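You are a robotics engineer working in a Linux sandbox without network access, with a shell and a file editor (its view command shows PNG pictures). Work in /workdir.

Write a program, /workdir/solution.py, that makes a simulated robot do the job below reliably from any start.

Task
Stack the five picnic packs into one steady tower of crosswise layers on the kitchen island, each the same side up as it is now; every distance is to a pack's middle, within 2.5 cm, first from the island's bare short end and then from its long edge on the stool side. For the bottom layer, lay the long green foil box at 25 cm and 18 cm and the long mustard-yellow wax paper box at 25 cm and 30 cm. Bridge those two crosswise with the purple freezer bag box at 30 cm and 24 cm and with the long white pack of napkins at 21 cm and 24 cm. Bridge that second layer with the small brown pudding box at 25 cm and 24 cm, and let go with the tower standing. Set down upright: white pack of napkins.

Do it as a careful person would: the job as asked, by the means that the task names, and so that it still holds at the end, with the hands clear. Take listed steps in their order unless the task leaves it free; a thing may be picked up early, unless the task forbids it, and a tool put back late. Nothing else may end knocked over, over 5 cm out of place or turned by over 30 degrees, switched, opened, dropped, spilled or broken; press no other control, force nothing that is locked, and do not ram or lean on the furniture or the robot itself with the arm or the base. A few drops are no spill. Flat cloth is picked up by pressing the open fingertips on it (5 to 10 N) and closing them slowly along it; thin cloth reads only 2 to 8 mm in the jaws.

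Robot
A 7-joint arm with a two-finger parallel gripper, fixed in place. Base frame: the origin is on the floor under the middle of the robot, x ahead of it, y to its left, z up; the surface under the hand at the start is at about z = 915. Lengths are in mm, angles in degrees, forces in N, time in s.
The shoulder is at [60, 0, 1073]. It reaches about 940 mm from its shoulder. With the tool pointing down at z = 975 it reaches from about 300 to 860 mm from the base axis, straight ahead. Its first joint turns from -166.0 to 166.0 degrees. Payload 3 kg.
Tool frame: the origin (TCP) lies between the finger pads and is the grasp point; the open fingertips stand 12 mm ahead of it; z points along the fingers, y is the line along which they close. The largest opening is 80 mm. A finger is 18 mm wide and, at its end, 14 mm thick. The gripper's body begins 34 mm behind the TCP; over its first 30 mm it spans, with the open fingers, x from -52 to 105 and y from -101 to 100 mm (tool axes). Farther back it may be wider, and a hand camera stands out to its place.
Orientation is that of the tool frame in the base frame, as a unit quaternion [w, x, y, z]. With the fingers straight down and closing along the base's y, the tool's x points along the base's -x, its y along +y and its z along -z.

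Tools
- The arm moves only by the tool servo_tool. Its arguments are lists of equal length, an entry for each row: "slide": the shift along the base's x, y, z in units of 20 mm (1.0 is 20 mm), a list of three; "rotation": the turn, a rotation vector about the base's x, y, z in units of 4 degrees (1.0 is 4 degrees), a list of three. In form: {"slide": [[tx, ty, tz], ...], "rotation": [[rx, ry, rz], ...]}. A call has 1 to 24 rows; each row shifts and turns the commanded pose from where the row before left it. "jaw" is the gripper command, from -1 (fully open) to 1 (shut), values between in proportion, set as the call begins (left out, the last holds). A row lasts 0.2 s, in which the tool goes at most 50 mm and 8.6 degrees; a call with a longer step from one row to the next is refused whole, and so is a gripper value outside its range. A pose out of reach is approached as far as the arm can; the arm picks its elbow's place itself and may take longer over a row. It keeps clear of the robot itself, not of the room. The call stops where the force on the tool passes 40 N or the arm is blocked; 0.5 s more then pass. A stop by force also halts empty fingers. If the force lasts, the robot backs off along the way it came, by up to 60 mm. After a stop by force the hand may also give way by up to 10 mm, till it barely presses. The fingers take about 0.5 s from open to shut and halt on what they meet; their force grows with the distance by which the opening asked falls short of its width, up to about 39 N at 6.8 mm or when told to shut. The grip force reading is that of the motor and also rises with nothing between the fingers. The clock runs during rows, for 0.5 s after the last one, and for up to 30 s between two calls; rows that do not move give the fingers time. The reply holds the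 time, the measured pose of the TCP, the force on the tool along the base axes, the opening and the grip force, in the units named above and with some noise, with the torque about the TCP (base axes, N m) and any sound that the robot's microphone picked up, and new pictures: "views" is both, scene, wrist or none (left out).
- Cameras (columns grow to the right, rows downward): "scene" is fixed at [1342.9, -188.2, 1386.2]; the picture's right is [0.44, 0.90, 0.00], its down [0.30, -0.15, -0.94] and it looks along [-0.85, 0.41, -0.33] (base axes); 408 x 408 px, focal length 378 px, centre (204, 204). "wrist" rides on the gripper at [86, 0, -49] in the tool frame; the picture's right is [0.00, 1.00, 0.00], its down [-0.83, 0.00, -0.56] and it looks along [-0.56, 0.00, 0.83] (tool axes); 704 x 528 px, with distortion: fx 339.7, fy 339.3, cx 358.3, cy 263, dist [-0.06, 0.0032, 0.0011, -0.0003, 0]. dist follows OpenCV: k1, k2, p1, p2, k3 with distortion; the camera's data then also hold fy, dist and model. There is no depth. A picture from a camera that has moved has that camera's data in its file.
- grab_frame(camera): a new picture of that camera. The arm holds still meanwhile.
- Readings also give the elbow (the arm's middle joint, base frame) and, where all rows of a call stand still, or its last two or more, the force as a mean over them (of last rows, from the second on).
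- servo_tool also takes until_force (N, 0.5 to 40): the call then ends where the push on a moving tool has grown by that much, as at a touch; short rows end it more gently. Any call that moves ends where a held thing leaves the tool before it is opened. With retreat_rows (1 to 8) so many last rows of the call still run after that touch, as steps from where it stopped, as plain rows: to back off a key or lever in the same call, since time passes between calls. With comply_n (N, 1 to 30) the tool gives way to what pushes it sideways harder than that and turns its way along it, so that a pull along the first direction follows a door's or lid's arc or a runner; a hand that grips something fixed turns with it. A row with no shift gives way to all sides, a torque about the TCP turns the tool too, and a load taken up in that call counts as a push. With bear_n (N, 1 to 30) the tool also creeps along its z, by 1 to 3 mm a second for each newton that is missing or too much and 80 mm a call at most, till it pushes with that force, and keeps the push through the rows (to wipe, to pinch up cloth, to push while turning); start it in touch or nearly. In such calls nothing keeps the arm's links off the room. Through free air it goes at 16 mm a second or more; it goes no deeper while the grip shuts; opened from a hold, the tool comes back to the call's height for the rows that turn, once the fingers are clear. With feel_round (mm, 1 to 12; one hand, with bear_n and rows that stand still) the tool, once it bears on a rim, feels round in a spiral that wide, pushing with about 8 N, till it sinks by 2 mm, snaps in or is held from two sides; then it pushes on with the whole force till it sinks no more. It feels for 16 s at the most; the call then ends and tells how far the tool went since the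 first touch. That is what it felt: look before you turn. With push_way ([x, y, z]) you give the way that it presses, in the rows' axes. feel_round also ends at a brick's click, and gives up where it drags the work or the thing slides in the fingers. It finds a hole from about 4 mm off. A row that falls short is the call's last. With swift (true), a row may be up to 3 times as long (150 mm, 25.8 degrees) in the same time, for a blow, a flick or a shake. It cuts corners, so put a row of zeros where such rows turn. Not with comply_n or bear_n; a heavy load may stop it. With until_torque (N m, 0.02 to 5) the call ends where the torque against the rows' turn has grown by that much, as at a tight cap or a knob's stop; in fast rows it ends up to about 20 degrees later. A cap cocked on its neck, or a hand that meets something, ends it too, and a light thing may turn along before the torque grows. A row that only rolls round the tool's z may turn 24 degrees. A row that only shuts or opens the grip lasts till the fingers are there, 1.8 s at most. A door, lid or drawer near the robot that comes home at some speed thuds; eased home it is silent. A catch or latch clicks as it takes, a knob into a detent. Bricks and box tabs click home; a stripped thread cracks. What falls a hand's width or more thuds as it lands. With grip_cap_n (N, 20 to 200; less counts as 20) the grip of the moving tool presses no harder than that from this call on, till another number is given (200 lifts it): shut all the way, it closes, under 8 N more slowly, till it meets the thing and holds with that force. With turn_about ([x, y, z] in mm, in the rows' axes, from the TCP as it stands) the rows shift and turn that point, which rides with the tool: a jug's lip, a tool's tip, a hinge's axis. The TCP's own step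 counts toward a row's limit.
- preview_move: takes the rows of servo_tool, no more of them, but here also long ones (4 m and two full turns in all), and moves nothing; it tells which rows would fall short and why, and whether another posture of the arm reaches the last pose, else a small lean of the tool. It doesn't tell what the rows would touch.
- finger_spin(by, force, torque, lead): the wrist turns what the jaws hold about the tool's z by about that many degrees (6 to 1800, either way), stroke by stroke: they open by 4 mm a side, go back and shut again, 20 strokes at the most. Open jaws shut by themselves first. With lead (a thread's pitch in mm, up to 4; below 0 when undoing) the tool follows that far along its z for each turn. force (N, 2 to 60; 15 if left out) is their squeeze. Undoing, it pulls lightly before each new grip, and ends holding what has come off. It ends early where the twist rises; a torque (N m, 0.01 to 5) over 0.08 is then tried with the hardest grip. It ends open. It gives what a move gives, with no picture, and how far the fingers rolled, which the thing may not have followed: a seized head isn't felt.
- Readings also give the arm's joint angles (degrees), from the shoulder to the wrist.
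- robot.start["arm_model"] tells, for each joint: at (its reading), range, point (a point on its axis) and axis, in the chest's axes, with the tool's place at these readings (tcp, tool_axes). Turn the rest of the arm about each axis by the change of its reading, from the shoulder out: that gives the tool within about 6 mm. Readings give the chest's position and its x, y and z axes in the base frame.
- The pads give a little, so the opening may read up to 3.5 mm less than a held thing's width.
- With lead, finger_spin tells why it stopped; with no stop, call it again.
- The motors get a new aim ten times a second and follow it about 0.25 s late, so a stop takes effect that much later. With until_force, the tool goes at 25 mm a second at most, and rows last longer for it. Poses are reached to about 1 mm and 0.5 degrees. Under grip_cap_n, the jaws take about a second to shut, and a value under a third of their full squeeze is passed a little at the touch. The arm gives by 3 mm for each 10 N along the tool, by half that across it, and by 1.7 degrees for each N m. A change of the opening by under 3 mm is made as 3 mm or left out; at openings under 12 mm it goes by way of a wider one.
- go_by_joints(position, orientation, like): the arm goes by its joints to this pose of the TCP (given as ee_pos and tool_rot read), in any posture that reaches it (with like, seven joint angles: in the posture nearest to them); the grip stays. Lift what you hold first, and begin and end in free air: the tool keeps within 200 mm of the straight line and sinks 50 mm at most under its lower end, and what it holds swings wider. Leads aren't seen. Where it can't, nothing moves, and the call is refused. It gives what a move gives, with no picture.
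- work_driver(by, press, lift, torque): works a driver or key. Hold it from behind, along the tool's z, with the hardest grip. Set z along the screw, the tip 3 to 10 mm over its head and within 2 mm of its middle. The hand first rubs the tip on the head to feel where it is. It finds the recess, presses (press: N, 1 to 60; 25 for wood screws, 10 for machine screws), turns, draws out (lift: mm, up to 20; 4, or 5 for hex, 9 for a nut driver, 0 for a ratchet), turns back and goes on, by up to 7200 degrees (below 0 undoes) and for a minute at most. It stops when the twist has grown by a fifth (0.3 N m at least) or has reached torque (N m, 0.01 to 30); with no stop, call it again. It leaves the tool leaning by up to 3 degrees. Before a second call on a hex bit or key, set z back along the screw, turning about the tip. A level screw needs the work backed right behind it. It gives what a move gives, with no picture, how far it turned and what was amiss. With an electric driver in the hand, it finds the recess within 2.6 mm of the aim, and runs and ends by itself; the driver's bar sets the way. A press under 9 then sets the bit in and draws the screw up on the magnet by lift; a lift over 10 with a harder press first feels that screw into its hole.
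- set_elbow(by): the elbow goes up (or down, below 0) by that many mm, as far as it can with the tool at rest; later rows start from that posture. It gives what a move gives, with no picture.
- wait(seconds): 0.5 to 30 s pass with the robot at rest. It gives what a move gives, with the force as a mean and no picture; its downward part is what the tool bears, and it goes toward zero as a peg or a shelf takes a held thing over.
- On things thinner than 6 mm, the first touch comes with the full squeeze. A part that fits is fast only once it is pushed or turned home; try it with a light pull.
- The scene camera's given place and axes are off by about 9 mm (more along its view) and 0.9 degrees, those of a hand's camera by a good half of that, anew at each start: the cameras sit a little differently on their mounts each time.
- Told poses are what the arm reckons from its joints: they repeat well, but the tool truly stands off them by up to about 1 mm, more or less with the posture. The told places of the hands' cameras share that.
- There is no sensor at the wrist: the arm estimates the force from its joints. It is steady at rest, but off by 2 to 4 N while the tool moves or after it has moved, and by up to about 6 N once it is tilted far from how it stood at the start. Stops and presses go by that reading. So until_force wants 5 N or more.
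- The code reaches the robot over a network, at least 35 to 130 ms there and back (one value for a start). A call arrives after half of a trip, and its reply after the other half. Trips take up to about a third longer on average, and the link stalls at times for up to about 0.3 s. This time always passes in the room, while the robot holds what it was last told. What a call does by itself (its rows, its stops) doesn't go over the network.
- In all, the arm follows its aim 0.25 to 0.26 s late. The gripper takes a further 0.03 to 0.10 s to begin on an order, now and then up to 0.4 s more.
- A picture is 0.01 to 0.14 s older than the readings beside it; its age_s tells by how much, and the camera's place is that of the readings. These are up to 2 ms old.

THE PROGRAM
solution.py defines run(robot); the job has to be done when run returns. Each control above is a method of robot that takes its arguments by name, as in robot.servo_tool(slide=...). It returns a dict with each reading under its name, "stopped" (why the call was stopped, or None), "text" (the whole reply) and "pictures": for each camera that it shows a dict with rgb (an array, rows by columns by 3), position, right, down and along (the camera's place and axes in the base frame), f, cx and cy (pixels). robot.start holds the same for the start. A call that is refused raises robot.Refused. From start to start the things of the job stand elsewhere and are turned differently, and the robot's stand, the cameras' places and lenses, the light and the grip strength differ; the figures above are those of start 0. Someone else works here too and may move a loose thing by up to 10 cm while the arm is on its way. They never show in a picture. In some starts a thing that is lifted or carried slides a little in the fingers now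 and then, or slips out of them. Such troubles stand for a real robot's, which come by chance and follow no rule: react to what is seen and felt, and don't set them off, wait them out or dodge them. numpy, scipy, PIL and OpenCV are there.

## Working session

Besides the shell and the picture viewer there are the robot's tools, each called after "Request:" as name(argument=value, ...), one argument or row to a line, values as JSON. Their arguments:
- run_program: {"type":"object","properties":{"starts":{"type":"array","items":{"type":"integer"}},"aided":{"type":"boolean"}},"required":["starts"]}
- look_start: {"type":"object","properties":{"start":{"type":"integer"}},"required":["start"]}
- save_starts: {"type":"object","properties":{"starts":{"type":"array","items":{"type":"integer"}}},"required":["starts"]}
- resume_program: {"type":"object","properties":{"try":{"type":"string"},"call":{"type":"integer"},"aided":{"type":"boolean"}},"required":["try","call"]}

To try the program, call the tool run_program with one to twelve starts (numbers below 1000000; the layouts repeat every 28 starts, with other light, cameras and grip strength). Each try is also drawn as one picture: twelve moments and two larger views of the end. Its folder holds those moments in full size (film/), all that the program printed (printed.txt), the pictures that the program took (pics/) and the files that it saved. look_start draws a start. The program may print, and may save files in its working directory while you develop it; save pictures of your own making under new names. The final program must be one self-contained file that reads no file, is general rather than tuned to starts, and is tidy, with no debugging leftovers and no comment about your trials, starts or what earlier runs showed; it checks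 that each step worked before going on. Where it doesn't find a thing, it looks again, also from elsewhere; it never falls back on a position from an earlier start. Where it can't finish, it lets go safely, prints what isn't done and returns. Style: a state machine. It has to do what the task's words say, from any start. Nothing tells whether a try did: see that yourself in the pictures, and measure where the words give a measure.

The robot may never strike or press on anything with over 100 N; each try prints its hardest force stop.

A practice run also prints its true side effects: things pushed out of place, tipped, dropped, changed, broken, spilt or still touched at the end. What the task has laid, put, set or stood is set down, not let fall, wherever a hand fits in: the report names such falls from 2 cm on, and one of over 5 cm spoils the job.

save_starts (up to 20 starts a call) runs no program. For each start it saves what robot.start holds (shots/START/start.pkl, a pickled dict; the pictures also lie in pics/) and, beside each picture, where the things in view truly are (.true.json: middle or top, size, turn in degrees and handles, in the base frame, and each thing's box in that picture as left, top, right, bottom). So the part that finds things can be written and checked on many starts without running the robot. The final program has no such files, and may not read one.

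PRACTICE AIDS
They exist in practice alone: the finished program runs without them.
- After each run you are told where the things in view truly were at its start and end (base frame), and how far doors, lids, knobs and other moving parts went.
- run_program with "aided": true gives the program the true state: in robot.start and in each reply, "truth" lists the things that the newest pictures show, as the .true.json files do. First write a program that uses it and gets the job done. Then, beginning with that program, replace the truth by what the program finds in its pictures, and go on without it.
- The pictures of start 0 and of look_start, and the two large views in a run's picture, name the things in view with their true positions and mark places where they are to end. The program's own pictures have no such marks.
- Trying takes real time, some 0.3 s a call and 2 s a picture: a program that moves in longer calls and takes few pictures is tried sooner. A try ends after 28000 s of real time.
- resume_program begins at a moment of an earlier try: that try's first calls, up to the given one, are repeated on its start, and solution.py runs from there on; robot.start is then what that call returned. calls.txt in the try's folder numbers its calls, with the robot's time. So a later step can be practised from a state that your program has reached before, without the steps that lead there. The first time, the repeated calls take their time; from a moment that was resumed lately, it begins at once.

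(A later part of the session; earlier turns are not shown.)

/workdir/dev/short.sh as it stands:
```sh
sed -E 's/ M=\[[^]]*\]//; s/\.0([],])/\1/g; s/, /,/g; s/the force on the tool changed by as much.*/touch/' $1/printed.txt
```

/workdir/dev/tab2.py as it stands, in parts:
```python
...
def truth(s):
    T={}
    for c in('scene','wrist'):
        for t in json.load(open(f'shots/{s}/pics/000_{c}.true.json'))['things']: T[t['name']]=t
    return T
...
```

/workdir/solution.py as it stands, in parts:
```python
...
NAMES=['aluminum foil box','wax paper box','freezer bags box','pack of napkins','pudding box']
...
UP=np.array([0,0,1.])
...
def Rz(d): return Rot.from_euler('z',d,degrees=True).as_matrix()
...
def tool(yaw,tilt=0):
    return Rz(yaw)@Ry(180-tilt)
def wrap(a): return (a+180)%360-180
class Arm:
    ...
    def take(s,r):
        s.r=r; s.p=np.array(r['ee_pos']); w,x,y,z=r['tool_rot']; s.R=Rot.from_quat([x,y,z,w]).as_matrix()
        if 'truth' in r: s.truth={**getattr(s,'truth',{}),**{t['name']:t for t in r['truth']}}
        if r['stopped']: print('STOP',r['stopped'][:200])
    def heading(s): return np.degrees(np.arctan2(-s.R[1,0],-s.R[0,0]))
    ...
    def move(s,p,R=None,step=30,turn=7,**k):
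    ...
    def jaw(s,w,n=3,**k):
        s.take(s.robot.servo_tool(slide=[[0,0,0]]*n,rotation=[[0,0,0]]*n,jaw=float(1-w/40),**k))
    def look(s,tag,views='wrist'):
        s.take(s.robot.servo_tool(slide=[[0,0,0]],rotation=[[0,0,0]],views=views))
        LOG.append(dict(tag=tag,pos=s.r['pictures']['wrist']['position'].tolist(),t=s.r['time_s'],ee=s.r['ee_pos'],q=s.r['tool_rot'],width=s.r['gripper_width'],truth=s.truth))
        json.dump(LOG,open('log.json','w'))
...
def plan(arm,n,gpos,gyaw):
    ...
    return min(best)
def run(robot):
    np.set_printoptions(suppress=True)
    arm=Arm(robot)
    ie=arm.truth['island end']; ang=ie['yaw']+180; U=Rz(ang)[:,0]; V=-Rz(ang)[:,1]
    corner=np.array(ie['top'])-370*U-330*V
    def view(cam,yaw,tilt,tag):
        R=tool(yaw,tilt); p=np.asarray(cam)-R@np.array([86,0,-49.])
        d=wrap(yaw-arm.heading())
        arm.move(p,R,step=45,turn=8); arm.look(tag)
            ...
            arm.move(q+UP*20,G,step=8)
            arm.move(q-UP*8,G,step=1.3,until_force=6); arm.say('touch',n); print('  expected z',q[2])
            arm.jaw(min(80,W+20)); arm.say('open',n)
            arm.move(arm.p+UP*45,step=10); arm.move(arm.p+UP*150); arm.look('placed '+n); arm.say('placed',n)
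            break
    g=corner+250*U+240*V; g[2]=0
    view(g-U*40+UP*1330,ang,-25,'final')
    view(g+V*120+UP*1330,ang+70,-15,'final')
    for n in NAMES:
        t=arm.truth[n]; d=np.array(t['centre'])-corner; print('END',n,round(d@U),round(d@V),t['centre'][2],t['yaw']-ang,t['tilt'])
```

```bash
cd /workdir; bash dev/short.sh runs/006_start10 | grep -E '^(survey|hover200|carried|placed|short|[a-z ]+\[)' | sed -E 's/F=.*q=/q=/; s/obj.*//' | head -36; bash dev/short.sh runs/006_start15 | grep -v -E '^(survey|hover110|open|top|STOP|  exp)' | sed -E 's/q=\[[^]]*\]//' | sed -n 1,45p
```

```text
survey [487.9,345.4,1310.7] [50.9,17.4,-16.5,57.6,4.2,120.6,-2.9]
survey [301.8,494.2,1310.8] [66.1,16.8,-3.1,57.8,1,120.3,-0.3]
survey [70.4,550.1,1309.8] [86.1,16.8,3.9,57.9,-1.1,120.3,0.9]
survey [-20.5,395,1249.2] [109.1,-18.6,2.5,111.9,-19.1,101.9,-54.2]
survey [196.6,354.1,1313.7] [80.8,-7.6,-10.8,88.7,-0.5,129,1.2]
survey [408.8,218.6,1249] [59.9,-18,-30.9,108.3,10.8,102.9,53.6]
aluminum foil box [ 0.2 90.   0.   0.  20.  12.  90.  14. ]
hover200   t=24.8 ee=[113.5,645,1144.6] q=[89.6,16,-5.1,86.6,1.6,77.4,-5.8] 
carried    t=43.3 ee=[101.3,390.4,969.8] q=[89.1,-18.2,-5.4,154.7,-2.3,43.2,-4.3] 
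placed     t=53.3 ee=[99.7,389.4,1139.9] q=[88.1,-30.3,-3.4,138.3,-1.7,71.9,-4.3] 
wax paper box [ 3.8 90.  40.   5.  14.  12.  90.  10.7]
hover200   t=58.3 ee=[267.5,734.7,1144.9] q=[78.1,43.2,-8.8,45,7.5,87,-18.1] 
carried    t=78.8 ee=[220.2,389,964.5] q=[83.3,-13,-16,150,-5.2,42.4,-18.6] 
placed     t=89.1 ee=[219.7,390.3,1134.8] q=[82.2,-24.8,-12.6,133.9,-5.7,70.8,-17.4] 
freezer bags box [ 0.9 -0.   0.   0.  20.  12.   0.  14. ]
hover200   t=94.2 ee=[430.2,619.5,1169.9] q=[69.5,37.1,-18.9,51.6,11.5,92.6,54.9] 
carried    t=114.2 ee=[159.6,439.9,1064.8] q=[89.5,-16.5,-11.6,137.3,-4.2,58.8,80.3] 
placed     t=125.3 ee=[160,439.8,1212.7] q=[87.7,-20,-9,118.7,-2.7,81.2,79.9] 
pack of napkins [  0.3  90.    0.    0.   20.   12.  180.   14. ]
hover200   t=130.3 ee=[508.8,443,1169.8] q=[75.4,15.3,-35.9,87.2,9.2,80.4,-51.2] 
carried    t=151.3 ee=[160.5,351.1,1117.7] q=[95.6,-36.7,-18.4,144.6,-11.3,70.9,-95.7] 
placed     t=163.2 ee=[159.4,349.6,1214.9] q=[95.8,-36.8,-15.7,130.6,-9.5,85.4,-96.1] 
pudding box [ 0.8  0.   0.   0.  20.  12.  90.  14. ]
short by [-76.4 -47.5  14.9]
hover200   t=169.9 ee=[336.6,459.5,1181.9] q=[163.6,-59.1,-67.2,103.4,-54.3,101.8,-208.7] 
short by [-75.5 -48.1 103.4]
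short by [-76.3 -47.9 164.1]
short by [-75.3 -48.8  -0.9]
short by [-77.8 -56.3 165.3]
short by [-77.6 -56.5 103.7]
pudding box [ 0.8  0.   0.   0.  20.  12.  90.  14. ]
short by [-77.5 -56.5 -36.4]
hover200   t=188.6 ee=[335.5,450.5,1130.6] q=[163.6,-74.7,-64.3,112.9,-66.7,103.7,-208.7] 
short by [-77.9 -57.4  52.5]
short by [-78.3 -57.3 113.5]
short by [-78.1 -57.5   0. ]
aluminum foil box [ 0.2  0.   0.   0.  20.  12.   0.  14. ]
hover200   t=26.7 ee=[759.3,-49.6,1143.7] F=[-1.6,0.3,0.5] w=74.1 g=0.0  obj=[760,-50,940] yaw=-180.0 tilt=0 loc=[ -1.5   0.  203.7]
hover45    t=30.7 ee=[759.6,-49.9,1014.4] F=[-0.9,0.7,1.7] w=74.1 g=0.1  obj=[760,-50,940] yaw=-180.0 tilt=0 loc=[-0.1  0.3 74.4]
down       t=35.9 ee=[760.2,-50,946.4] F=[-1.8,-1.2,-0.9] w=74.1 g=0.1  obj=[760,-50,940] yaw=-180.0 tilt=0 loc=[ 0.2 -0.   6.4]
grip       t=39.1 ee=[760.2,-50,946.3] F=[-1.5,-1.2,-1] w=48.9 g=17.8  obj=[760,-50,940] yaw=-180.0 tilt=0 loc=[ 0.2 -0.   6.3]
lift 25
lift       t=40.8 ee=[759.7,-50.3,969.7] F=[-0.7,-1.3,-3.2] w=48.9 g=17.9  obj=[760,-50,963] yaw=-180.0 tilt=0 loc=[-0.3  0.3  6.7]
carried    t=46.3 ee=[440.8,-100.8,969.9] F=[-2.7,-1.6,-2.7] w=48.9 g=18.5  obj=[441,-101,964] yaw=180.0 tilt=1 loc=[-0.2 -0.2  5.9]
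touch      t=51.7 ee=[439.5,-99.8,946.1] F=[-1.7,-1,-3.5] w=48.9 g=17.5  obj=[440,-100,940] yaw=-180.0 tilt=0 loc=[-0.5 -0.2  6.1]
placed     t=56.9 ee=[439.6,-100,1140.8] F=[-1.7,1,1.6] w=69.9 g=0.0  obj=[440,-100,940] yaw=-180.0 tilt=0 loc=[ -0.4  -0.8 200.8]
wax paper box [ 0.1 -0.   0.   0.  20.  12.  -0.  14. ]
hover200   t=61.8 ee=[769.8,-186.3,1139.6] F=[-1.4,0.9,1] w=69.9 g=0.0  obj=[770,-187,937] yaw=-180.0 tilt=0 loc=[ -0.6   0.1 202.6]
hover45    t=66.3 ee=[770.6,-187.1,1014.9] F=[-4.4,0,1] w=69.9 g=0.1  obj=[770,-187,937] yaw=-180.0 tilt=0 loc=[ 0.4 -0.2 77.9]
down       t=71.8 ee=[770.1,-187.2,939.5] F=[-1.4,0.6,0.6] w=69.9 g=0.1  obj=[770,-187,937] yaw=-180.0 tilt=0 loc=[0.1 0.2 2.5]
grip       t=74.8 ee=[770,-187.2,939.7] F=[-1.7,1.2,0.8] w=44.2 g=17.9  obj=[770,-187,938] yaw=-180.0 tilt=0 loc=[-0.   0.2  1.7]
lift 25
lift       t=76.7 ee=[770,-186.6,965.9] F=[-1.5,1.3,2.5] w=43.9 g=17.2  obj=[770,-186,938] yaw=-180.0 tilt=0 loc=[ 0.1  0.8 27.9]
carried    t=82.2 ee=[441.4,-220.7,965.4] F=[-1.6,1.8,10.7] w=43.9 g=17.5  obj=[442,-221,938] yaw=-180.0 tilt=0 loc=[-0.4 -0.2 27.4]
short by [ 1.3 -0.7  5.2]
touch      t=84.6 ee=[440.1,-220.3,960.6] F=[-4.1,-1,1.3] w=43.9 g=17.2  obj=[441,-220,938] yaw=180.0 tilt=0 loc=[-1.   0.2 22.6]
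placed     t=89.9 ee=[439,-220.2,1156.6] F=[-0.6,-0.3,0.5] w=65.0 g=0.1  obj=[441,-220,937] yaw=-180.0 tilt=0 loc=[ -3.8  -1.1 219.6]
freezer bags box [  0.8 -90.    0.    0.   20.   12.  -90.   14. ]
hover200   t=95.1 ee=[657.4,-415.6,1169.4] F=[-4,0.4,1.2] w=78.8 g=0.1  obj=[690,-438,952] yaw=-90.0 tilt=0 loc=[-22.7  31.7 217.5]
hover45    t=99.8 ee=[690.2,-438.8,1014.8] F=[-2.8,-0.9,1.6] w=78.8 g=0.0  obj=[760,-454,952] yaw=-89.0 tilt=0 loc=[-15.1  70.4  62.1]
down       t=104.5 ee=[759.1,-382,969.9] F=[-2.6,-0.5,1.7] w=78.8 g=0.0  obj=[760,-454,952] yaw=-89.0 tilt=0 loc=[-67.6  -0.7  30.5]
grip       t=107.3 ee=[758.9,-382,970.1] F=[-3.1,-0.5,1.4] w=53.8 g=17.6  obj=[760,-454,952] yaw=-89.0 tilt=0 loc=[-67.6  -0.5  30.7]
lift 92.0
lift       t=110.1 ee=[758.2,-381.9,1029.6] F=[-2.1,0.4,-1.4] w=53.6 g=18.0  obj=[759,-451,982] yaw=-89.0 tilt=3 loc=[-60.1  -0.4  58.6]
carried    t=114.5 ee=[643.2,-255.7,1061.8] F=[-3.2,-0.8,-0.3] w=18.7 g=0.0  obj=[667,-348,952] yaw=-89.0 tilt=0 loc=[-71.5  22.1 124.7]
freezer bags box [  0.9 -89.    0.    0.   20.   12.  -90.   14. ]
hover200   t=119.8 ee=[667.1,-348.4,1169.8] F=[-2.1,0.4,0.2] w=79.6 g=0.1  obj=[667,-348,952] yaw=-89.0 tilt=0 loc=[  0.4   0.5 217.8]
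hover45    t=125.0 ee=[667.2,-347.8,1015.3] F=[-1.2,1.8,0.6] w=79.6 g=0.1  obj=[667,-348,952] yaw=-89.0 tilt=0 loc=[-0.2 -0.2 63.3]
down       t=129.6 ee=[666.8,-348,969.1] F=[-4.5,0.3,0.8] w=79.6 g=0.1  obj=[667,-348,952] yaw=-89.0 tilt=0 loc=[-0.   0.2 17.1]
grip       t=132.6 ee=[666.7,-348.1,969.2] F=[-5,0.2,0.9] w=53.8 g=18.2  obj=[667,-348,953] yaw=-89.0 tilt=0 loc=[ 0.1  0.3 16.2]
lift 92.0
lift       t=135.1 ee=[666.4,-348.6,1028.4] F=[-2.5,0.5,-1.3] w=53.8 g=17.7  obj=[667,-348,1012] yaw=-89.0 tilt=0 loc=[ 0.6  0.6 16.4]
carried    t=140.2 ee=[490.2,-160.3,1060.6] F=[-2.8,0.4,0.1] w=53.8 g=18.4  obj=[490,-160,1044] yaw=-90.0 tilt=0 loc=[ 0.3 -0.1 16.6]
touch      t=145.7 ee=[490.2,-160.7,1018.4] F=[-1.9,-1.1,-0.6] w=53.8 g=18.1  obj=[490,-160,1002] yaw=-90.0 tilt=1 loc=[ 0.7 -0.3 16.4]
placed     t=150.9 ee=[489.9,-159.8,1213.4] F=[-1.6,-0.8,1.7] w=74.6 g=0.1  obj=[491,-161,1001] yaw=-90.0 tilt=2 loc=[ -1.2   0.5 212.4]
pack of napkins [  0.3  -0.    0.    0.   20.   12.  -90.   14. ]
hover200   t=156.2 ee=[441.8,-471,1169.4] F=[-1.8,-0.2,0.3] w=60.1 g=0.1  obj=[442,-470,952] yaw=-180.0 tilt=0 loc=[ -1.1   1.4 217.4]
hover45    t=160.6 ee=[442.8,-469.9,1014.6] F=[-2.2,-0.2,0.5] w=60.1 g=0.1  obj=[442,-470,952] yaw=-180.0 tilt=0 loc=[ 0.9 -0.6 62.6]
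down       t=165.1 ee=[442.8,-469.2,970] F=[-2.5,-0.2,0.1] w=60.1 g=0.0  obj=[442,-470,952] yaw=-180.0 tilt=0 loc=[ 0.8 -0.8 18. ]
grip       t=168.1 ee=[442.7,-469.3,970.1] F=[-2.3,-0.3,0.4] w=35.1 g=18.7  obj=[442,-469,953] yaw=180.0 tilt=0 loc=[ 0.7  0.3 17.1]
lift 92.0
```

```bash
cd /workdir; cp solution.py dev/aided1.py; python3 - <<'E'
s=open('solution.py').read()
i=s.index('def run(robot)')
s=s[:i]+'''
def go(arm,p,yaw,tilt=0,**k):
    h=arm.heading(); az=np.degrees(np.arctan2(arm.p[1],arm.p[0]-60)); h=az+wrap(h-az-45)+45
    p0=arm.p.copy()
    n=int(abs(yaw-h)//100)+1
    for i in range(1,n+1): arm.move(p0+(p-p0)*i/n,tool(h+(yaw-h)*i/n,tilt),**k)
def run(robot):
    np.set_printoptions(suppress=True)
    arm=Arm(robot)
    for n in [NAMES[3],NAMES[4],NAMES[0]]:
        pl=plan(arm,n,np.array([400,0,900.]),0); _,yaw,off,tilt,depth,gap,gy,cl=pl
        t=arm.truth[n]; L,W,H=t['size']; c=np.array(t['centre']); R=tool(yaw,tilt); p=c+Rz(yaw)[:,0]*off+UP*(H/2-depth)
        if n==NAMES[4]: gap=2; p=p+UP*0
        go(arm,p+UP*100,yaw,tilt); arm.jaw(W+2*gap+(0 if gap>2 else 1)); arm.move(p+UP*100); arm.move(p,step=8)
        print(n)
        for d in (0,0.5,1,1.5,2,2.5,3,4):
            arm.jaw(W+5,n=2)
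            w0=arm.r['gripper_width']
            arm.jaw(W-d,n=4,grip_cap_n=20); a=(arm.r['gripper_width'],arm.r['grasp_force'])
            arm.take(robot.wait(seconds=1.0)); print('  from',w0,'asked',W-d,a,(arm.r['gripper_width'],arm.r['grasp_force']))
        arm.jaw(W+5,n=2)
        arm.move(p+UP*120)
'''
open('solution.py','w').write(s)
import cv2,numpy as np
a=cv2.imread('shots/15/pics/000_scene.png')[0:160,0:160]; b=cv2.imread('shots/13/pics/000_scene.png')[0:160,210:370]; c=cv2.imread('shots/0/pics/000_scene.png')[20:180,10:170]; d=cv2.imread('shots/10/pics/000_scene.png')[0:160,160:320]
cv2.imwrite('dev/m.png',cv2.resize(np.hstack([a,b,c,d]),None,fx=2.5,fy=2.5,interpolation=cv2.INTER_CUBIC))
E
```

```text
(no output)
```

Request:
run_program(
  starts=[48,43],
  aided=true,
)

```text
start 48: the program crashed; ended at 46 s after 30 calls; force stops 0; side effects: none; picture: runs/007_start48/film.png
truly, at the start (base frame, mm): aluminum foil box middle [713.0, -120.0, 940.0], turned 180.0 degrees; island end top [560.0, -250.0, 915.0], turned 180.0 degrees; wax paper box middle [772.0, -221.0, 937.0], turned 180.0 degrees; freezer bags box middle [696.0, -402.0, 952.0], turned -90.0 degrees; pack of napkins middle [387.0, -435.0, 952.0], turned 180.0 degrees; pudding box middle [637.0, -376.0, 951.0], turned -90.0 degrees
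truly, at the end (base frame, mm): aluminum foil box middle [713.0, -120.0, 940.0], turned 180.0 degrees; island end top [560.0, -250.0, 915.0], turned 180.0 degrees; wax paper box middle [772.0, -221.0, 937.0], turned 180.0 degrees; freezer bags box middle [696.0, -402.0, 952.0], turned -90.0 degrees; pack of napkins middle [387.0, -435.0, 952.0], turned 180.0 degrees; pudding box middle [637.0, -376.0, 951.0], turned -90.0 degrees; bread roll middle [370.0, -702.0, 962.0]; coupon book middle [335.0, -695.0, 937.0], turned 164.0 degrees; crossword book middle [365.0, -700.0, 921.0], turned 168.0 degrees; water bottle middle [610.0, -710.0, 1039.0], turned 180.0 degrees; wrapped straw middle [760.0, -580.0, 918.0], turned 172.0 degrees
pack of napkins
  from 41.0 asked 36.0 (35.8, 0.1) (35.8, 0.0)
  from 41.0 asked 35.5 (35.8, 0.0) (35.8, 0.0)
  from 41.0 asked 35.0 (35.8, 3.0) (35.8, 2.9)
  from 40.6 asked 34.5 (35.5, 6.0) (35.5, 5.7)
  from 40.6 asked 34.0 (35.5, 6.0) (35.5, 5.6)
  from 40.6 asked 33.5 (35.5, 8.9) (35.5, 8.9)
  from 41.3 asked 33.0 (35.5, 10.3) (35.5, 9.9)
  from 41.3 asked 32.0 (35.2, 14.0) (35.2, 13.5)
Traceback (most recent call last):
  File "solution.py", line 83, in run
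    pl=plan(arm,n,np.array([400,0,900.]),0); _,yaw,off,tilt,depth,gap,gy,cl=pl
  File "solution.py", line 72, in plan
    return min(best)
ValueError: min() iterable argument is empty

start 43: the program ran to its end; ended at 140 s after 90 calls; force stops 0; side effects: none; picture: runs/007_start43/film.png
truly, at the start (base frame, mm): aluminum foil box middle [760.0, -50.0, 940.0], turned -180.0 degrees; island end top [560.0, -250.0, 915.0], turned -180.0 degrees; wax paper box middle [770.0, -187.0, 937.0], turned -180.0 degrees; freezer bags box middle [690.0, -438.0, 952.0], turned -90.0 degrees; pack of napkins middle [442.0, -470.0, 952.0], turned -180.0 degrees; pudding box middle [550.0, -388.0, 951.0], turned -90.0 degrees
truly, at the end (base frame, mm): aluminum foil box middle [760.0, -49.0, 940.0], turned -180.0 degrees; island end top [560.0, -250.0, 915.0], turned -180.0 degrees; wax paper box middle [770.0, -187.0, 937.0], turned -180.0 degrees; freezer bags box middle [690.0, -438.0, 952.0], turned -90.0 degrees; pack of napkins middle [442.0, -470.0, 952.0], turned 180.0 degrees; pudding box middle [550.0, -388.0, 951.0], turned -90.0 degrees
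pack of napkins
  from 41.0 asked 36.0 (36.0, 0.2) (36.0, 0.2)
  from 41.0 asked 35.5 (35.5, 8.9) (35.5, 8.4)
STOP stopped in row 2: the held thing left the tool; the commanded pose is now the measured one
  from 40.6 asked 35.0 (33.1, 27.5) (32.9, 26.8)
  from 40.8 asked 34.5 (36.0, 0.0) (36.0, 0.1)
  from 40.8 asked 34.0 (33.6, 3.0) (33.6, 3.4)
  from 40.8 asked 33.5 (33.8, 0.3) (33.8, 0.1)
  from 40.8 asked 33.0 (33.6, 3.0) (33.6, 3.0)
  from 40.8 asked 32.0 (33.6, 6.2) (33.6, 6.4)
pudding box
  from 35.5 asked 30.0 (30.5, 0.1) (30.5, 0.1)
  from 35.5 asked 29.5 (30.0, 1.8) (30.0, 1.2)
  from 34.8 asked 29.0 (29.8, 3.1) (29.8, 3.1)
  from 34.8 asked 28.5 (29.5, 4.9) (29.5, 4.3)
  from 34.6 asked 28.0 (29.5, 6.3) (29.5, 6.7)
  from 35.5 asked 27.5 (29.3, 6.9) (29.3, 6.6)
  from 35.5 asked 27.0 (29.3, 9.5) (29.3, 9.7)
  from 35.3 asked 26.0 (29.0, 14.3) (29.0, 13.7)
aluminum foil box
  from 55.2 asked 50.0 (50.2, 0.5) (50.2, 0.3)
  from 55.2 asked 49.5 (49.9, 2.2) (49.9, 2.8)
  from 55.0 asked 49.0 (49.9, 3.3) (49.9, 3.1)
  from 54.7 asked 48.5 (49.7, 4.4) (49.7, 4.4)
  from 54.7 asked 48.0 (49.4, 9.1) (49.4, 9.1)
  from 55.4 asked 47.5 (49.7, 7.8) (49.7, 7.2)
  from 54.7 asked 47.0 (49.4, 10.1) (49.4, 10.5)
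  from 55.4 asked 46.0 (49.2, 14.6) (49.2, 14.6)
```

View /workdir/dev/m.png

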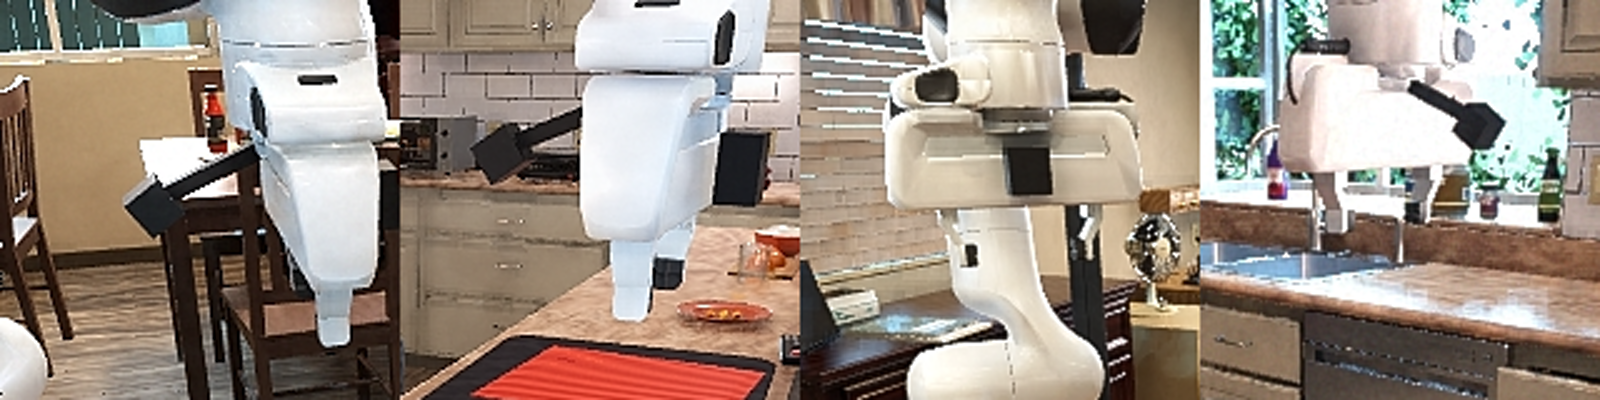

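```bash
cd /workdir; python3 - <<'E'
s=open('solution.py').read()
i=s.index('def run(robot)')
s=s[:i]+'''
def run(robot):
    np.set_printoptions(suppress=True)
    arm=Arm(robot)
    for n in [NAMES[3],NAMES[0]]:
        pl=plan(arm,n,np.array([400,0,900.]),0); _,yaw,off,tilt,depth,gap,gy,cl=pl
        t=arm.truth[n]; L,W,H=t['size']; c=np.array(t['centre']); R=tool(yaw,tilt); p=c+Rz(yaw)[:,0]*off+UP*(H/2-depth)
        go(arm,p+UP*100,yaw,tilt); arm.jaw(W+2*gap); arm.move(p+UP*100); arm.move(p,step=8)
        print(n)
        for cap in ({},{'grip_cap_n':20}) if n==NAMES[3] else ({},):
          out=[]
          for d in (3,3,3.5,3.5,4,4,0.5,1,3):
            arm.jaw(W+20,n=2)
            arm.jaw(W-d,n=3,**cap); a=(arm.r['gripper_width'],arm.r['grasp_force'])
            out.append((d,*a))
          print(cap,out)
        arm.jaw(W+15,n=2)
        arm.move(p+UP*120)
'''
open('solution.py','w').write(s)
E
cat runs/007_start43/calls.txt | sed -n 5,22p
```

```text
5 10.0 s servo_tool
6 11.4 s servo_tool
7 12.9 s wait
8 13.9 s servo_tool
9 15.7 s servo_tool
10 17.2 s wait
11 18.2 s servo_tool
12 19.3 s servo_tool
13 20.9 s wait
14 22.0 s servo_tool
15 23.4 s servo_tool
16 25.0 s wait
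17 26.1 s servo_tool
18 27.5 s servo_tool
19 29.1 s wait
20 30.2 s servo_tool
21 36.4 s servo_tool
22 38.0 s wait
```

Request:
run_program(
  starts=[43,20,2,3,5,7],
  aided=true,
)

```text
start 43: the program ran to its end; ended at 102 s after 66 calls; force stops 0; side effects: none; picture: runs/008_start43/film.png
truly, at the start (base frame, mm): aluminum foil box middle [760.0, -50.0, 940.0], turned -180.0 degrees; island end top [560.0, -250.0, 915.0], turned -180.0 degrees; wax paper box middle [770.0, -187.0, 937.0], turned -180.0 degrees; freezer bags box middle [690.0, -438.0, 952.0], turned -90.0 degrees; pack of napkins middle [442.0, -470.0, 952.0], turned -180.0 degrees; pudding box middle [550.0, -388.0, 951.0], turned -90.0 degrees
truly, at the end (base frame, mm): aluminum foil box middle [760.0, -50.0, 940.0], turned -180.0 degrees; island end top [560.0, -250.0, 915.0], turned -180.0 degrees; wax paper box middle [770.0, -187.0, 937.0], turned -180.0 degrees; freezer bags box middle [690.0, -438.0, 952.0], turned -90.0 degrees; pack of napkins middle [442.0, -469.0, 952.0], turned 180.0 degrees; pudding box middle [550.0, -388.0, 951.0], turned -90.0 degrees
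pack of napkins
{} [(3, 35.5, 10.6), (3, 35.3, 12.8), (3.5, 35.3, 13.9), (3.5, 35.3, 14.3), (4, 35.3, 18.0), (4, 35.3, 17.2), (0.5, 35.8, 2.6), (1, 35.8, 3.6), (3, 35.5, 10.9)]
{'grip_cap_n': 20} [(3, 35.5, 9.9), (3, 35.5, 10.2), (3.5, 35.3, 13.8), (3.5, 35.3, 14.1), (4, 35.3, 17.1), (4, 35.3, 17.6), (0.5, 35.8, 2.2), (1, 35.8, 3.3), (3, 35.3, 12.1)]
aluminum foil box
{} [(3, 49.4, 10.1), (3, 49.4, 10.5), (3.5, 49.2, 13.7), (3.5, 49.2, 13.4), (4, 49.2, 16.5), (4, 49.2, 17.6), (0.5, 51.1, 0.1), (1, 49.7, 5.0), (3, 49.2, 12.4)]

start 20: the program ran to its end; ended at 94 s after 66 calls; force stops 1, the hardest at 49 N; side effects: none; picture: runs/008_start20/film.png
truly, at the start (base frame, mm): aluminum foil box middle [713.0, -120.0, 940.0], turned -180.0 degrees; island end top [560.0, -250.0, 915.0], turned -180.0 degrees; wax paper box middle [772.0, -221.0, 937.0], turned -180.0 degrees; freezer bags box middle [696.0, -402.0, 952.0], turned -90.0 degrees; pack of napkins middle [387.0, -435.0, 952.0], turned -180.0 degrees; pudding box middle [637.0, -376.0, 951.0], turned -90.0 degrees
truly, at the end (base frame, mm): aluminum foil box middle [662.0, -131.0, 940.0], turned -177.0 degrees; island end top [560.0, -250.0, 915.0], turned -180.0 degrees; wax paper box middle [772.0, -221.0, 937.0], turned -180.0 degrees; freezer bags box middle [696.0, -402.0, 952.0], turned -90.0 degrees; pack of napkins middle [387.0, -435.0, 952.0], turned 180.0 degrees; pudding box middle [637.0, -376.0, 951.0], turned -90.0 degrees
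pack of napkins
{} [(3, 35.4, 8.7), (3, 35.4, 10.5), (3.5, 35.4, 10.3), (3.5, 35.4, 10.5), (4, 35.1, 12.7), (4, 35.1, 12.3), (0.5, 35.9, 1.2), (1, 35.6, 2.2), (3, 35.4, 8.4)]
{'grip_cap_n': 20} [(3, 35.4, 8.6), (3, 35.4, 8.4), (3.5, 35.1, 10.1), (3.5, 35.1, 10.6), (4, 35.1, 12.3), (4, 35.1, 11.7), (0.5, 35.9, 1.3), (1, 35.6, 2.5), (3, 35.4, 8.8)]
STOP stopped in row 13: the force on the tool passed its limit at 49 N (the readings are from after the stop); the commanded pose is now the measured one
aluminum foil box
{} [(3, 47.6, 0.8), (3, 47.3, 0.0), (3.5, 46.3, 0.3), (3.5, 46.3, 0.0), (4, 46.3, 0.1), (4, 46.5, 0.0), (0.5, 49.4, 0.1), (1, 49.7, 0.5), (3, 47.6, 0.1)]

start 2: the program ran to its end; ended at 105 s after 66 calls; force stops 0; side effects: none; picture: runs/008_start2/film.png
truly, at the start (base frame, mm): aluminum foil box middle [473.0, 439.0, 940.0], turned -135.0 degrees; island end top [537.0, 184.0, 915.0], turned -135.0 degrees; wax paper box middle [629.0, 375.0, 937.0], turned -135.0 degrees; freezer bags box middle [714.0, 163.0, 952.0], turned -45.0 degrees; pack of napkins middle [551.0, -185.0, 952.0], turned -135.0 degrees; pudding box middle [592.0, 86.0, 951.0], turned -45.0 degrees
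truly, at the end (base frame, mm): aluminum foil box middle [473.0, 439.0, 940.0], turned -135.0 degrees; island end top [537.0, 184.0, 915.0], turned -135.0 degrees; wax paper box middle [629.0, 375.0, 937.0], turned -135.0 degrees; freezer bags box middle [714.0, 163.0, 952.0], turned -45.0 degrees; pack of napkins middle [551.0, -185.0, 952.0], turned -135.0 degrees; pudding box middle [592.0, 86.0, 951.0], turned -45.0 degrees
pack of napkins
{} [(3, 35.2, 17.6), (3, 35.2, 16.7), (3.5, 35.2, 17.7), (3.5, 35.2, 16.8), (4, 35.1, 20.5), (4, 35.1, 20.9), (0.5, 35.8, 3.1), (1, 35.7, 4.0), (3, 35.2, 16.9)]
{'grip_cap_n': 20} [(3, 35.2, 16.3), (3, 35.2, 16.8), (3.5, 35.2, 16.7), (3.5, 35.2, 17.2), (4, 35.2, 17.0), (4, 35.2, 17.2), (0.5, 35.8, 2.8), (1, 35.7, 4.1), (3, 35.2, 16.5)]
aluminum foil box
{} [(3, 49.0, 15.7), (3, 49.1, 13.3), (3.5, 49.0, 16.6), (3.5, 49.0, 16.6), (4, 49.0, 16.8), (4, 49.0, 17.4), (0.5, 50.7, 0.1), (1, 49.7, 4.4), (3, 49.1, 13.8)]

start 3: the program ran to its end; ended at 100 s after 66 calls; force stops 0; side effects: napkins broken; picture: runs/008_start3/film.png
truly, at the start (base frame, mm): aluminum foil box middle [508.0, 542.0, 940.0], turned -135.0 degrees; island end top [608.0, 255.0, 915.0], turned -135.0 degrees; wax paper box middle [700.0, 446.0, 937.0], turned -135.0 degrees; freezer bags box middle [813.0, 205.0, 952.0], turned -45.0 degrees; pack of napkins middle [640.0, -50.0, 952.0], turned -135.0 degrees; pudding box middle [708.0, 165.0, 951.0], turned -45.0 degrees
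truly, at the end (base frame, mm): aluminum foil box middle [508.0, 541.0, 940.0], turned -135.0 degrees; island end top [608.0, 255.0, 915.0], turned -135.0 degrees; wax paper box middle [700.0, 446.0, 937.0], turned -135.0 degrees; freezer bags box middle [813.0, 205.0, 952.0], turned -45.0 degrees; pack of napkins middle [640.0, -50.0, 952.0], turned -135.0 degrees; pudding box middle [708.0, 165.0, 951.0], turned -45.0 degrees
pack of napkins
{} [(3, 35.4, 8.6), (3, 35.4, 7.8), (3.5, 35.2, 11.0), (3.5, 35.4, 9.3), (4, 35.2, 11.7), (4, 35.2, 11.5), (0.5, 35.8, 1.5), (1, 35.6, 2.9), (3, 35.4, 7.3)]
STOP stopped in row 3: the held thing left the tool; the commanded pose is now the measured one
{'grip_cap_n': 20} [(3, 35.2, 9.5), (3, 35.4, 8.4), (3.5, 35.2, 10.2), (3.5, 35.2, 9.5), (4, 35.2, 12.8), (4, 35.2, 11.6), (0.5, 35.6, 2.5), (1, 35.2, 0.1), (3, 32.8, 1.8)]
aluminum foil box
{} [(3, 49.6, 7.8), (3, 49.4, 8.6), (3.5, 49.2, 9.9), (3.5, 49.2, 10.0), (4, 49.2, 12.6), (4, 49.2, 12.8), (0.5, 49.8, 2.0), (1, 49.8, 2.7), (3, 49.6, 8.1)]

start 5: the program ran to its end; ended at 103 s after 66 calls; force stops 0; side effects: none; picture: runs/008_start5/film.png
truly, at the start (base frame, mm): aluminum foil box middle [573.0, 502.0, 940.0], turned -135.0 degrees; island end top [573.0, 219.0, 915.0], turned -135.0 degrees; wax paper box middle [727.0, 373.0, 937.0], turned -135.0 degrees; freezer bags box middle [819.0, 194.0, 952.0], turned -45.0 degrees; pack of napkins middle [590.0, -107.0, 952.0], turned -135.0 degrees; pudding box middle [686.0, 143.0, 951.0], turned -45.0 degrees
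truly, at the end (base frame, mm): aluminum foil box middle [573.0, 502.0, 940.0], turned -135.0 degrees; island end top [573.0, 219.0, 915.0], turned -135.0 degrees; wax paper box middle [727.0, 373.0, 937.0], turned -135.0 degrees; freezer bags box middle [819.0, 194.0, 952.0], turned -45.0 degrees; pack of napkins middle [590.0, -108.0, 952.0], turned -135.0 degrees; pudding box middle [686.0, 143.0, 951.0], turned -45.0 degrees
pack of napkins
{} [(3, 35.4, 7.4), (3, 35.4, 8.7), (3.5, 35.4, 7.9), (3.5, 35.4, 9.1), (4, 35.4, 11.3), (4, 35.4, 11.2), (0.5, 36.0, 2.0), (1, 35.7, 2.4), (3, 35.4, 7.6)]
{'grip_cap_n': 20} [(3, 35.4, 7.7), (3, 35.4, 7.7), (3.5, 35.4, 10.1), (3.5, 35.4, 9.6), (4, 35.4, 13.1), (4, 35.4, 12.1), (0.5, 36.0, 2.1), (1, 35.7, 2.9), (3, 35.4, 8.3)]
aluminum foil box
{} [(3, 49.3, 7.2), (3, 49.6, 7.3), (3.5, 49.3, 10.2), (3.5, 49.3, 9.6), (4, 49.3, 12.6), (4, 49.3, 12.8), (0.5, 49.9, 2.0), (1, 49.6, 3.1), (3, 49.3, 7.6)]

start 7: the program ran to its end; ended at 101 s after 66 calls; force stops 0; side effects: none; picture: runs/008_start7/film.png
truly, at the start (base frame, mm): aluminum foil box middle [511.0, 457.0, 940.0], turned -135.0 degrees; island end top [573.0, 219.0, 915.0], turned -135.0 degrees; wax paper box middle [706.0, 390.0, 937.0], turned -135.0 degrees; freezer bags box middle [738.0, 190.0, 952.0], turned -45.0 degrees; pack of napkins middle [609.0, 2.0, 952.0], turned -135.0 degrees; pudding box middle [585.0, 106.0, 951.0], turned -45.0 degrees
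truly, at the end (base frame, mm): aluminum foil box middle [511.0, 457.0, 940.0], turned -135.0 degrees; wax paper box middle [706.0, 390.0, 937.0], turned -135.0 degrees; freezer bags box middle [738.0, 190.0, 952.0], turned -45.0 degrees; pack of napkins middle [609.0, 1.0, 952.0], turned -135.0 degrees; pudding box middle [585.0, 106.0, 951.0], turned -45.0 degrees
pack of napkins
{} [(3, 35.3, 9.7), (3, 35.3, 10.1), (3.5, 35.3, 9.6), (3.5, 35.3, 10.2), (4, 35.3, 12.1), (4, 35.3, 11.7), (0.5, 36.0, 1.5), (1, 35.6, 1.9), (3, 35.3, 9.8)]
{'grip_cap_n': 20} [(3, 35.3, 9.5), (3, 35.3, 10.5), (3.5, 35.3, 11.7), (3.5, 35.3, 10.3), (4, 35.3, 12.4), (4, 35.3, 11.8), (0.5, 36.0, 0.8), (1, 35.6, 2.9), (3, 35.3, 7.2)]
aluminum foil box
{} [(3, 49.3, 9.2), (3, 49.3, 7.5), (3.5, 49.3, 10.9), (3.5, 49.3, 9.9), (4, 49.0, 11.7), (4, 49.0, 11.8), (0.5, 49.7, 2.2), (1, 49.7, 2.3), (3, 49.3, 7.1)]
```

```bash
cd /workdir; python3 - <<'E'
s=open('solution.py').read()
i=s.index('def run(robot)')
s=s[:i]+'''
def run(robot):
    arm=Arm(robot)
    def view(cam,yaw,tilt,tag):
        R=tool(yaw,tilt); p=np.asarray(cam)-R@np.array([86,0,-49.])
        arm.move(p,R,step=45,turn=8); arm.look(tag)
    sh=np.array([60,0,0.])
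    c=arm.truth.get('freezer bags box')['centre']; mid=np.mean([arm.truth[n]['centre'] for n in NAMES[:3] if n in arm.truth],0)
    az=np.degrees(np.arctan2(mid[1],mid[0]-60))-12
    for da,r,z,dy,tl in [(-25,480,1380,0,-15),(0,480,1380,0,-15),(25,480,1380,0,-15),(30,380,1330,70,-25),(5,330,1400,0,-30),(-25,380,1330,-60,-25)]:
        view(sh+Rz(az+da)[:,0]*r+UP*z,az+da+dy,tl,'survey')
'''
s=s.replace("for n in NAMES:\n        t=arm.truth[n]; d=","for n in []:\n        t=arm.truth[n]; d=")
open('solution.py','w').write(s)
E
```

```text
(no output)
```

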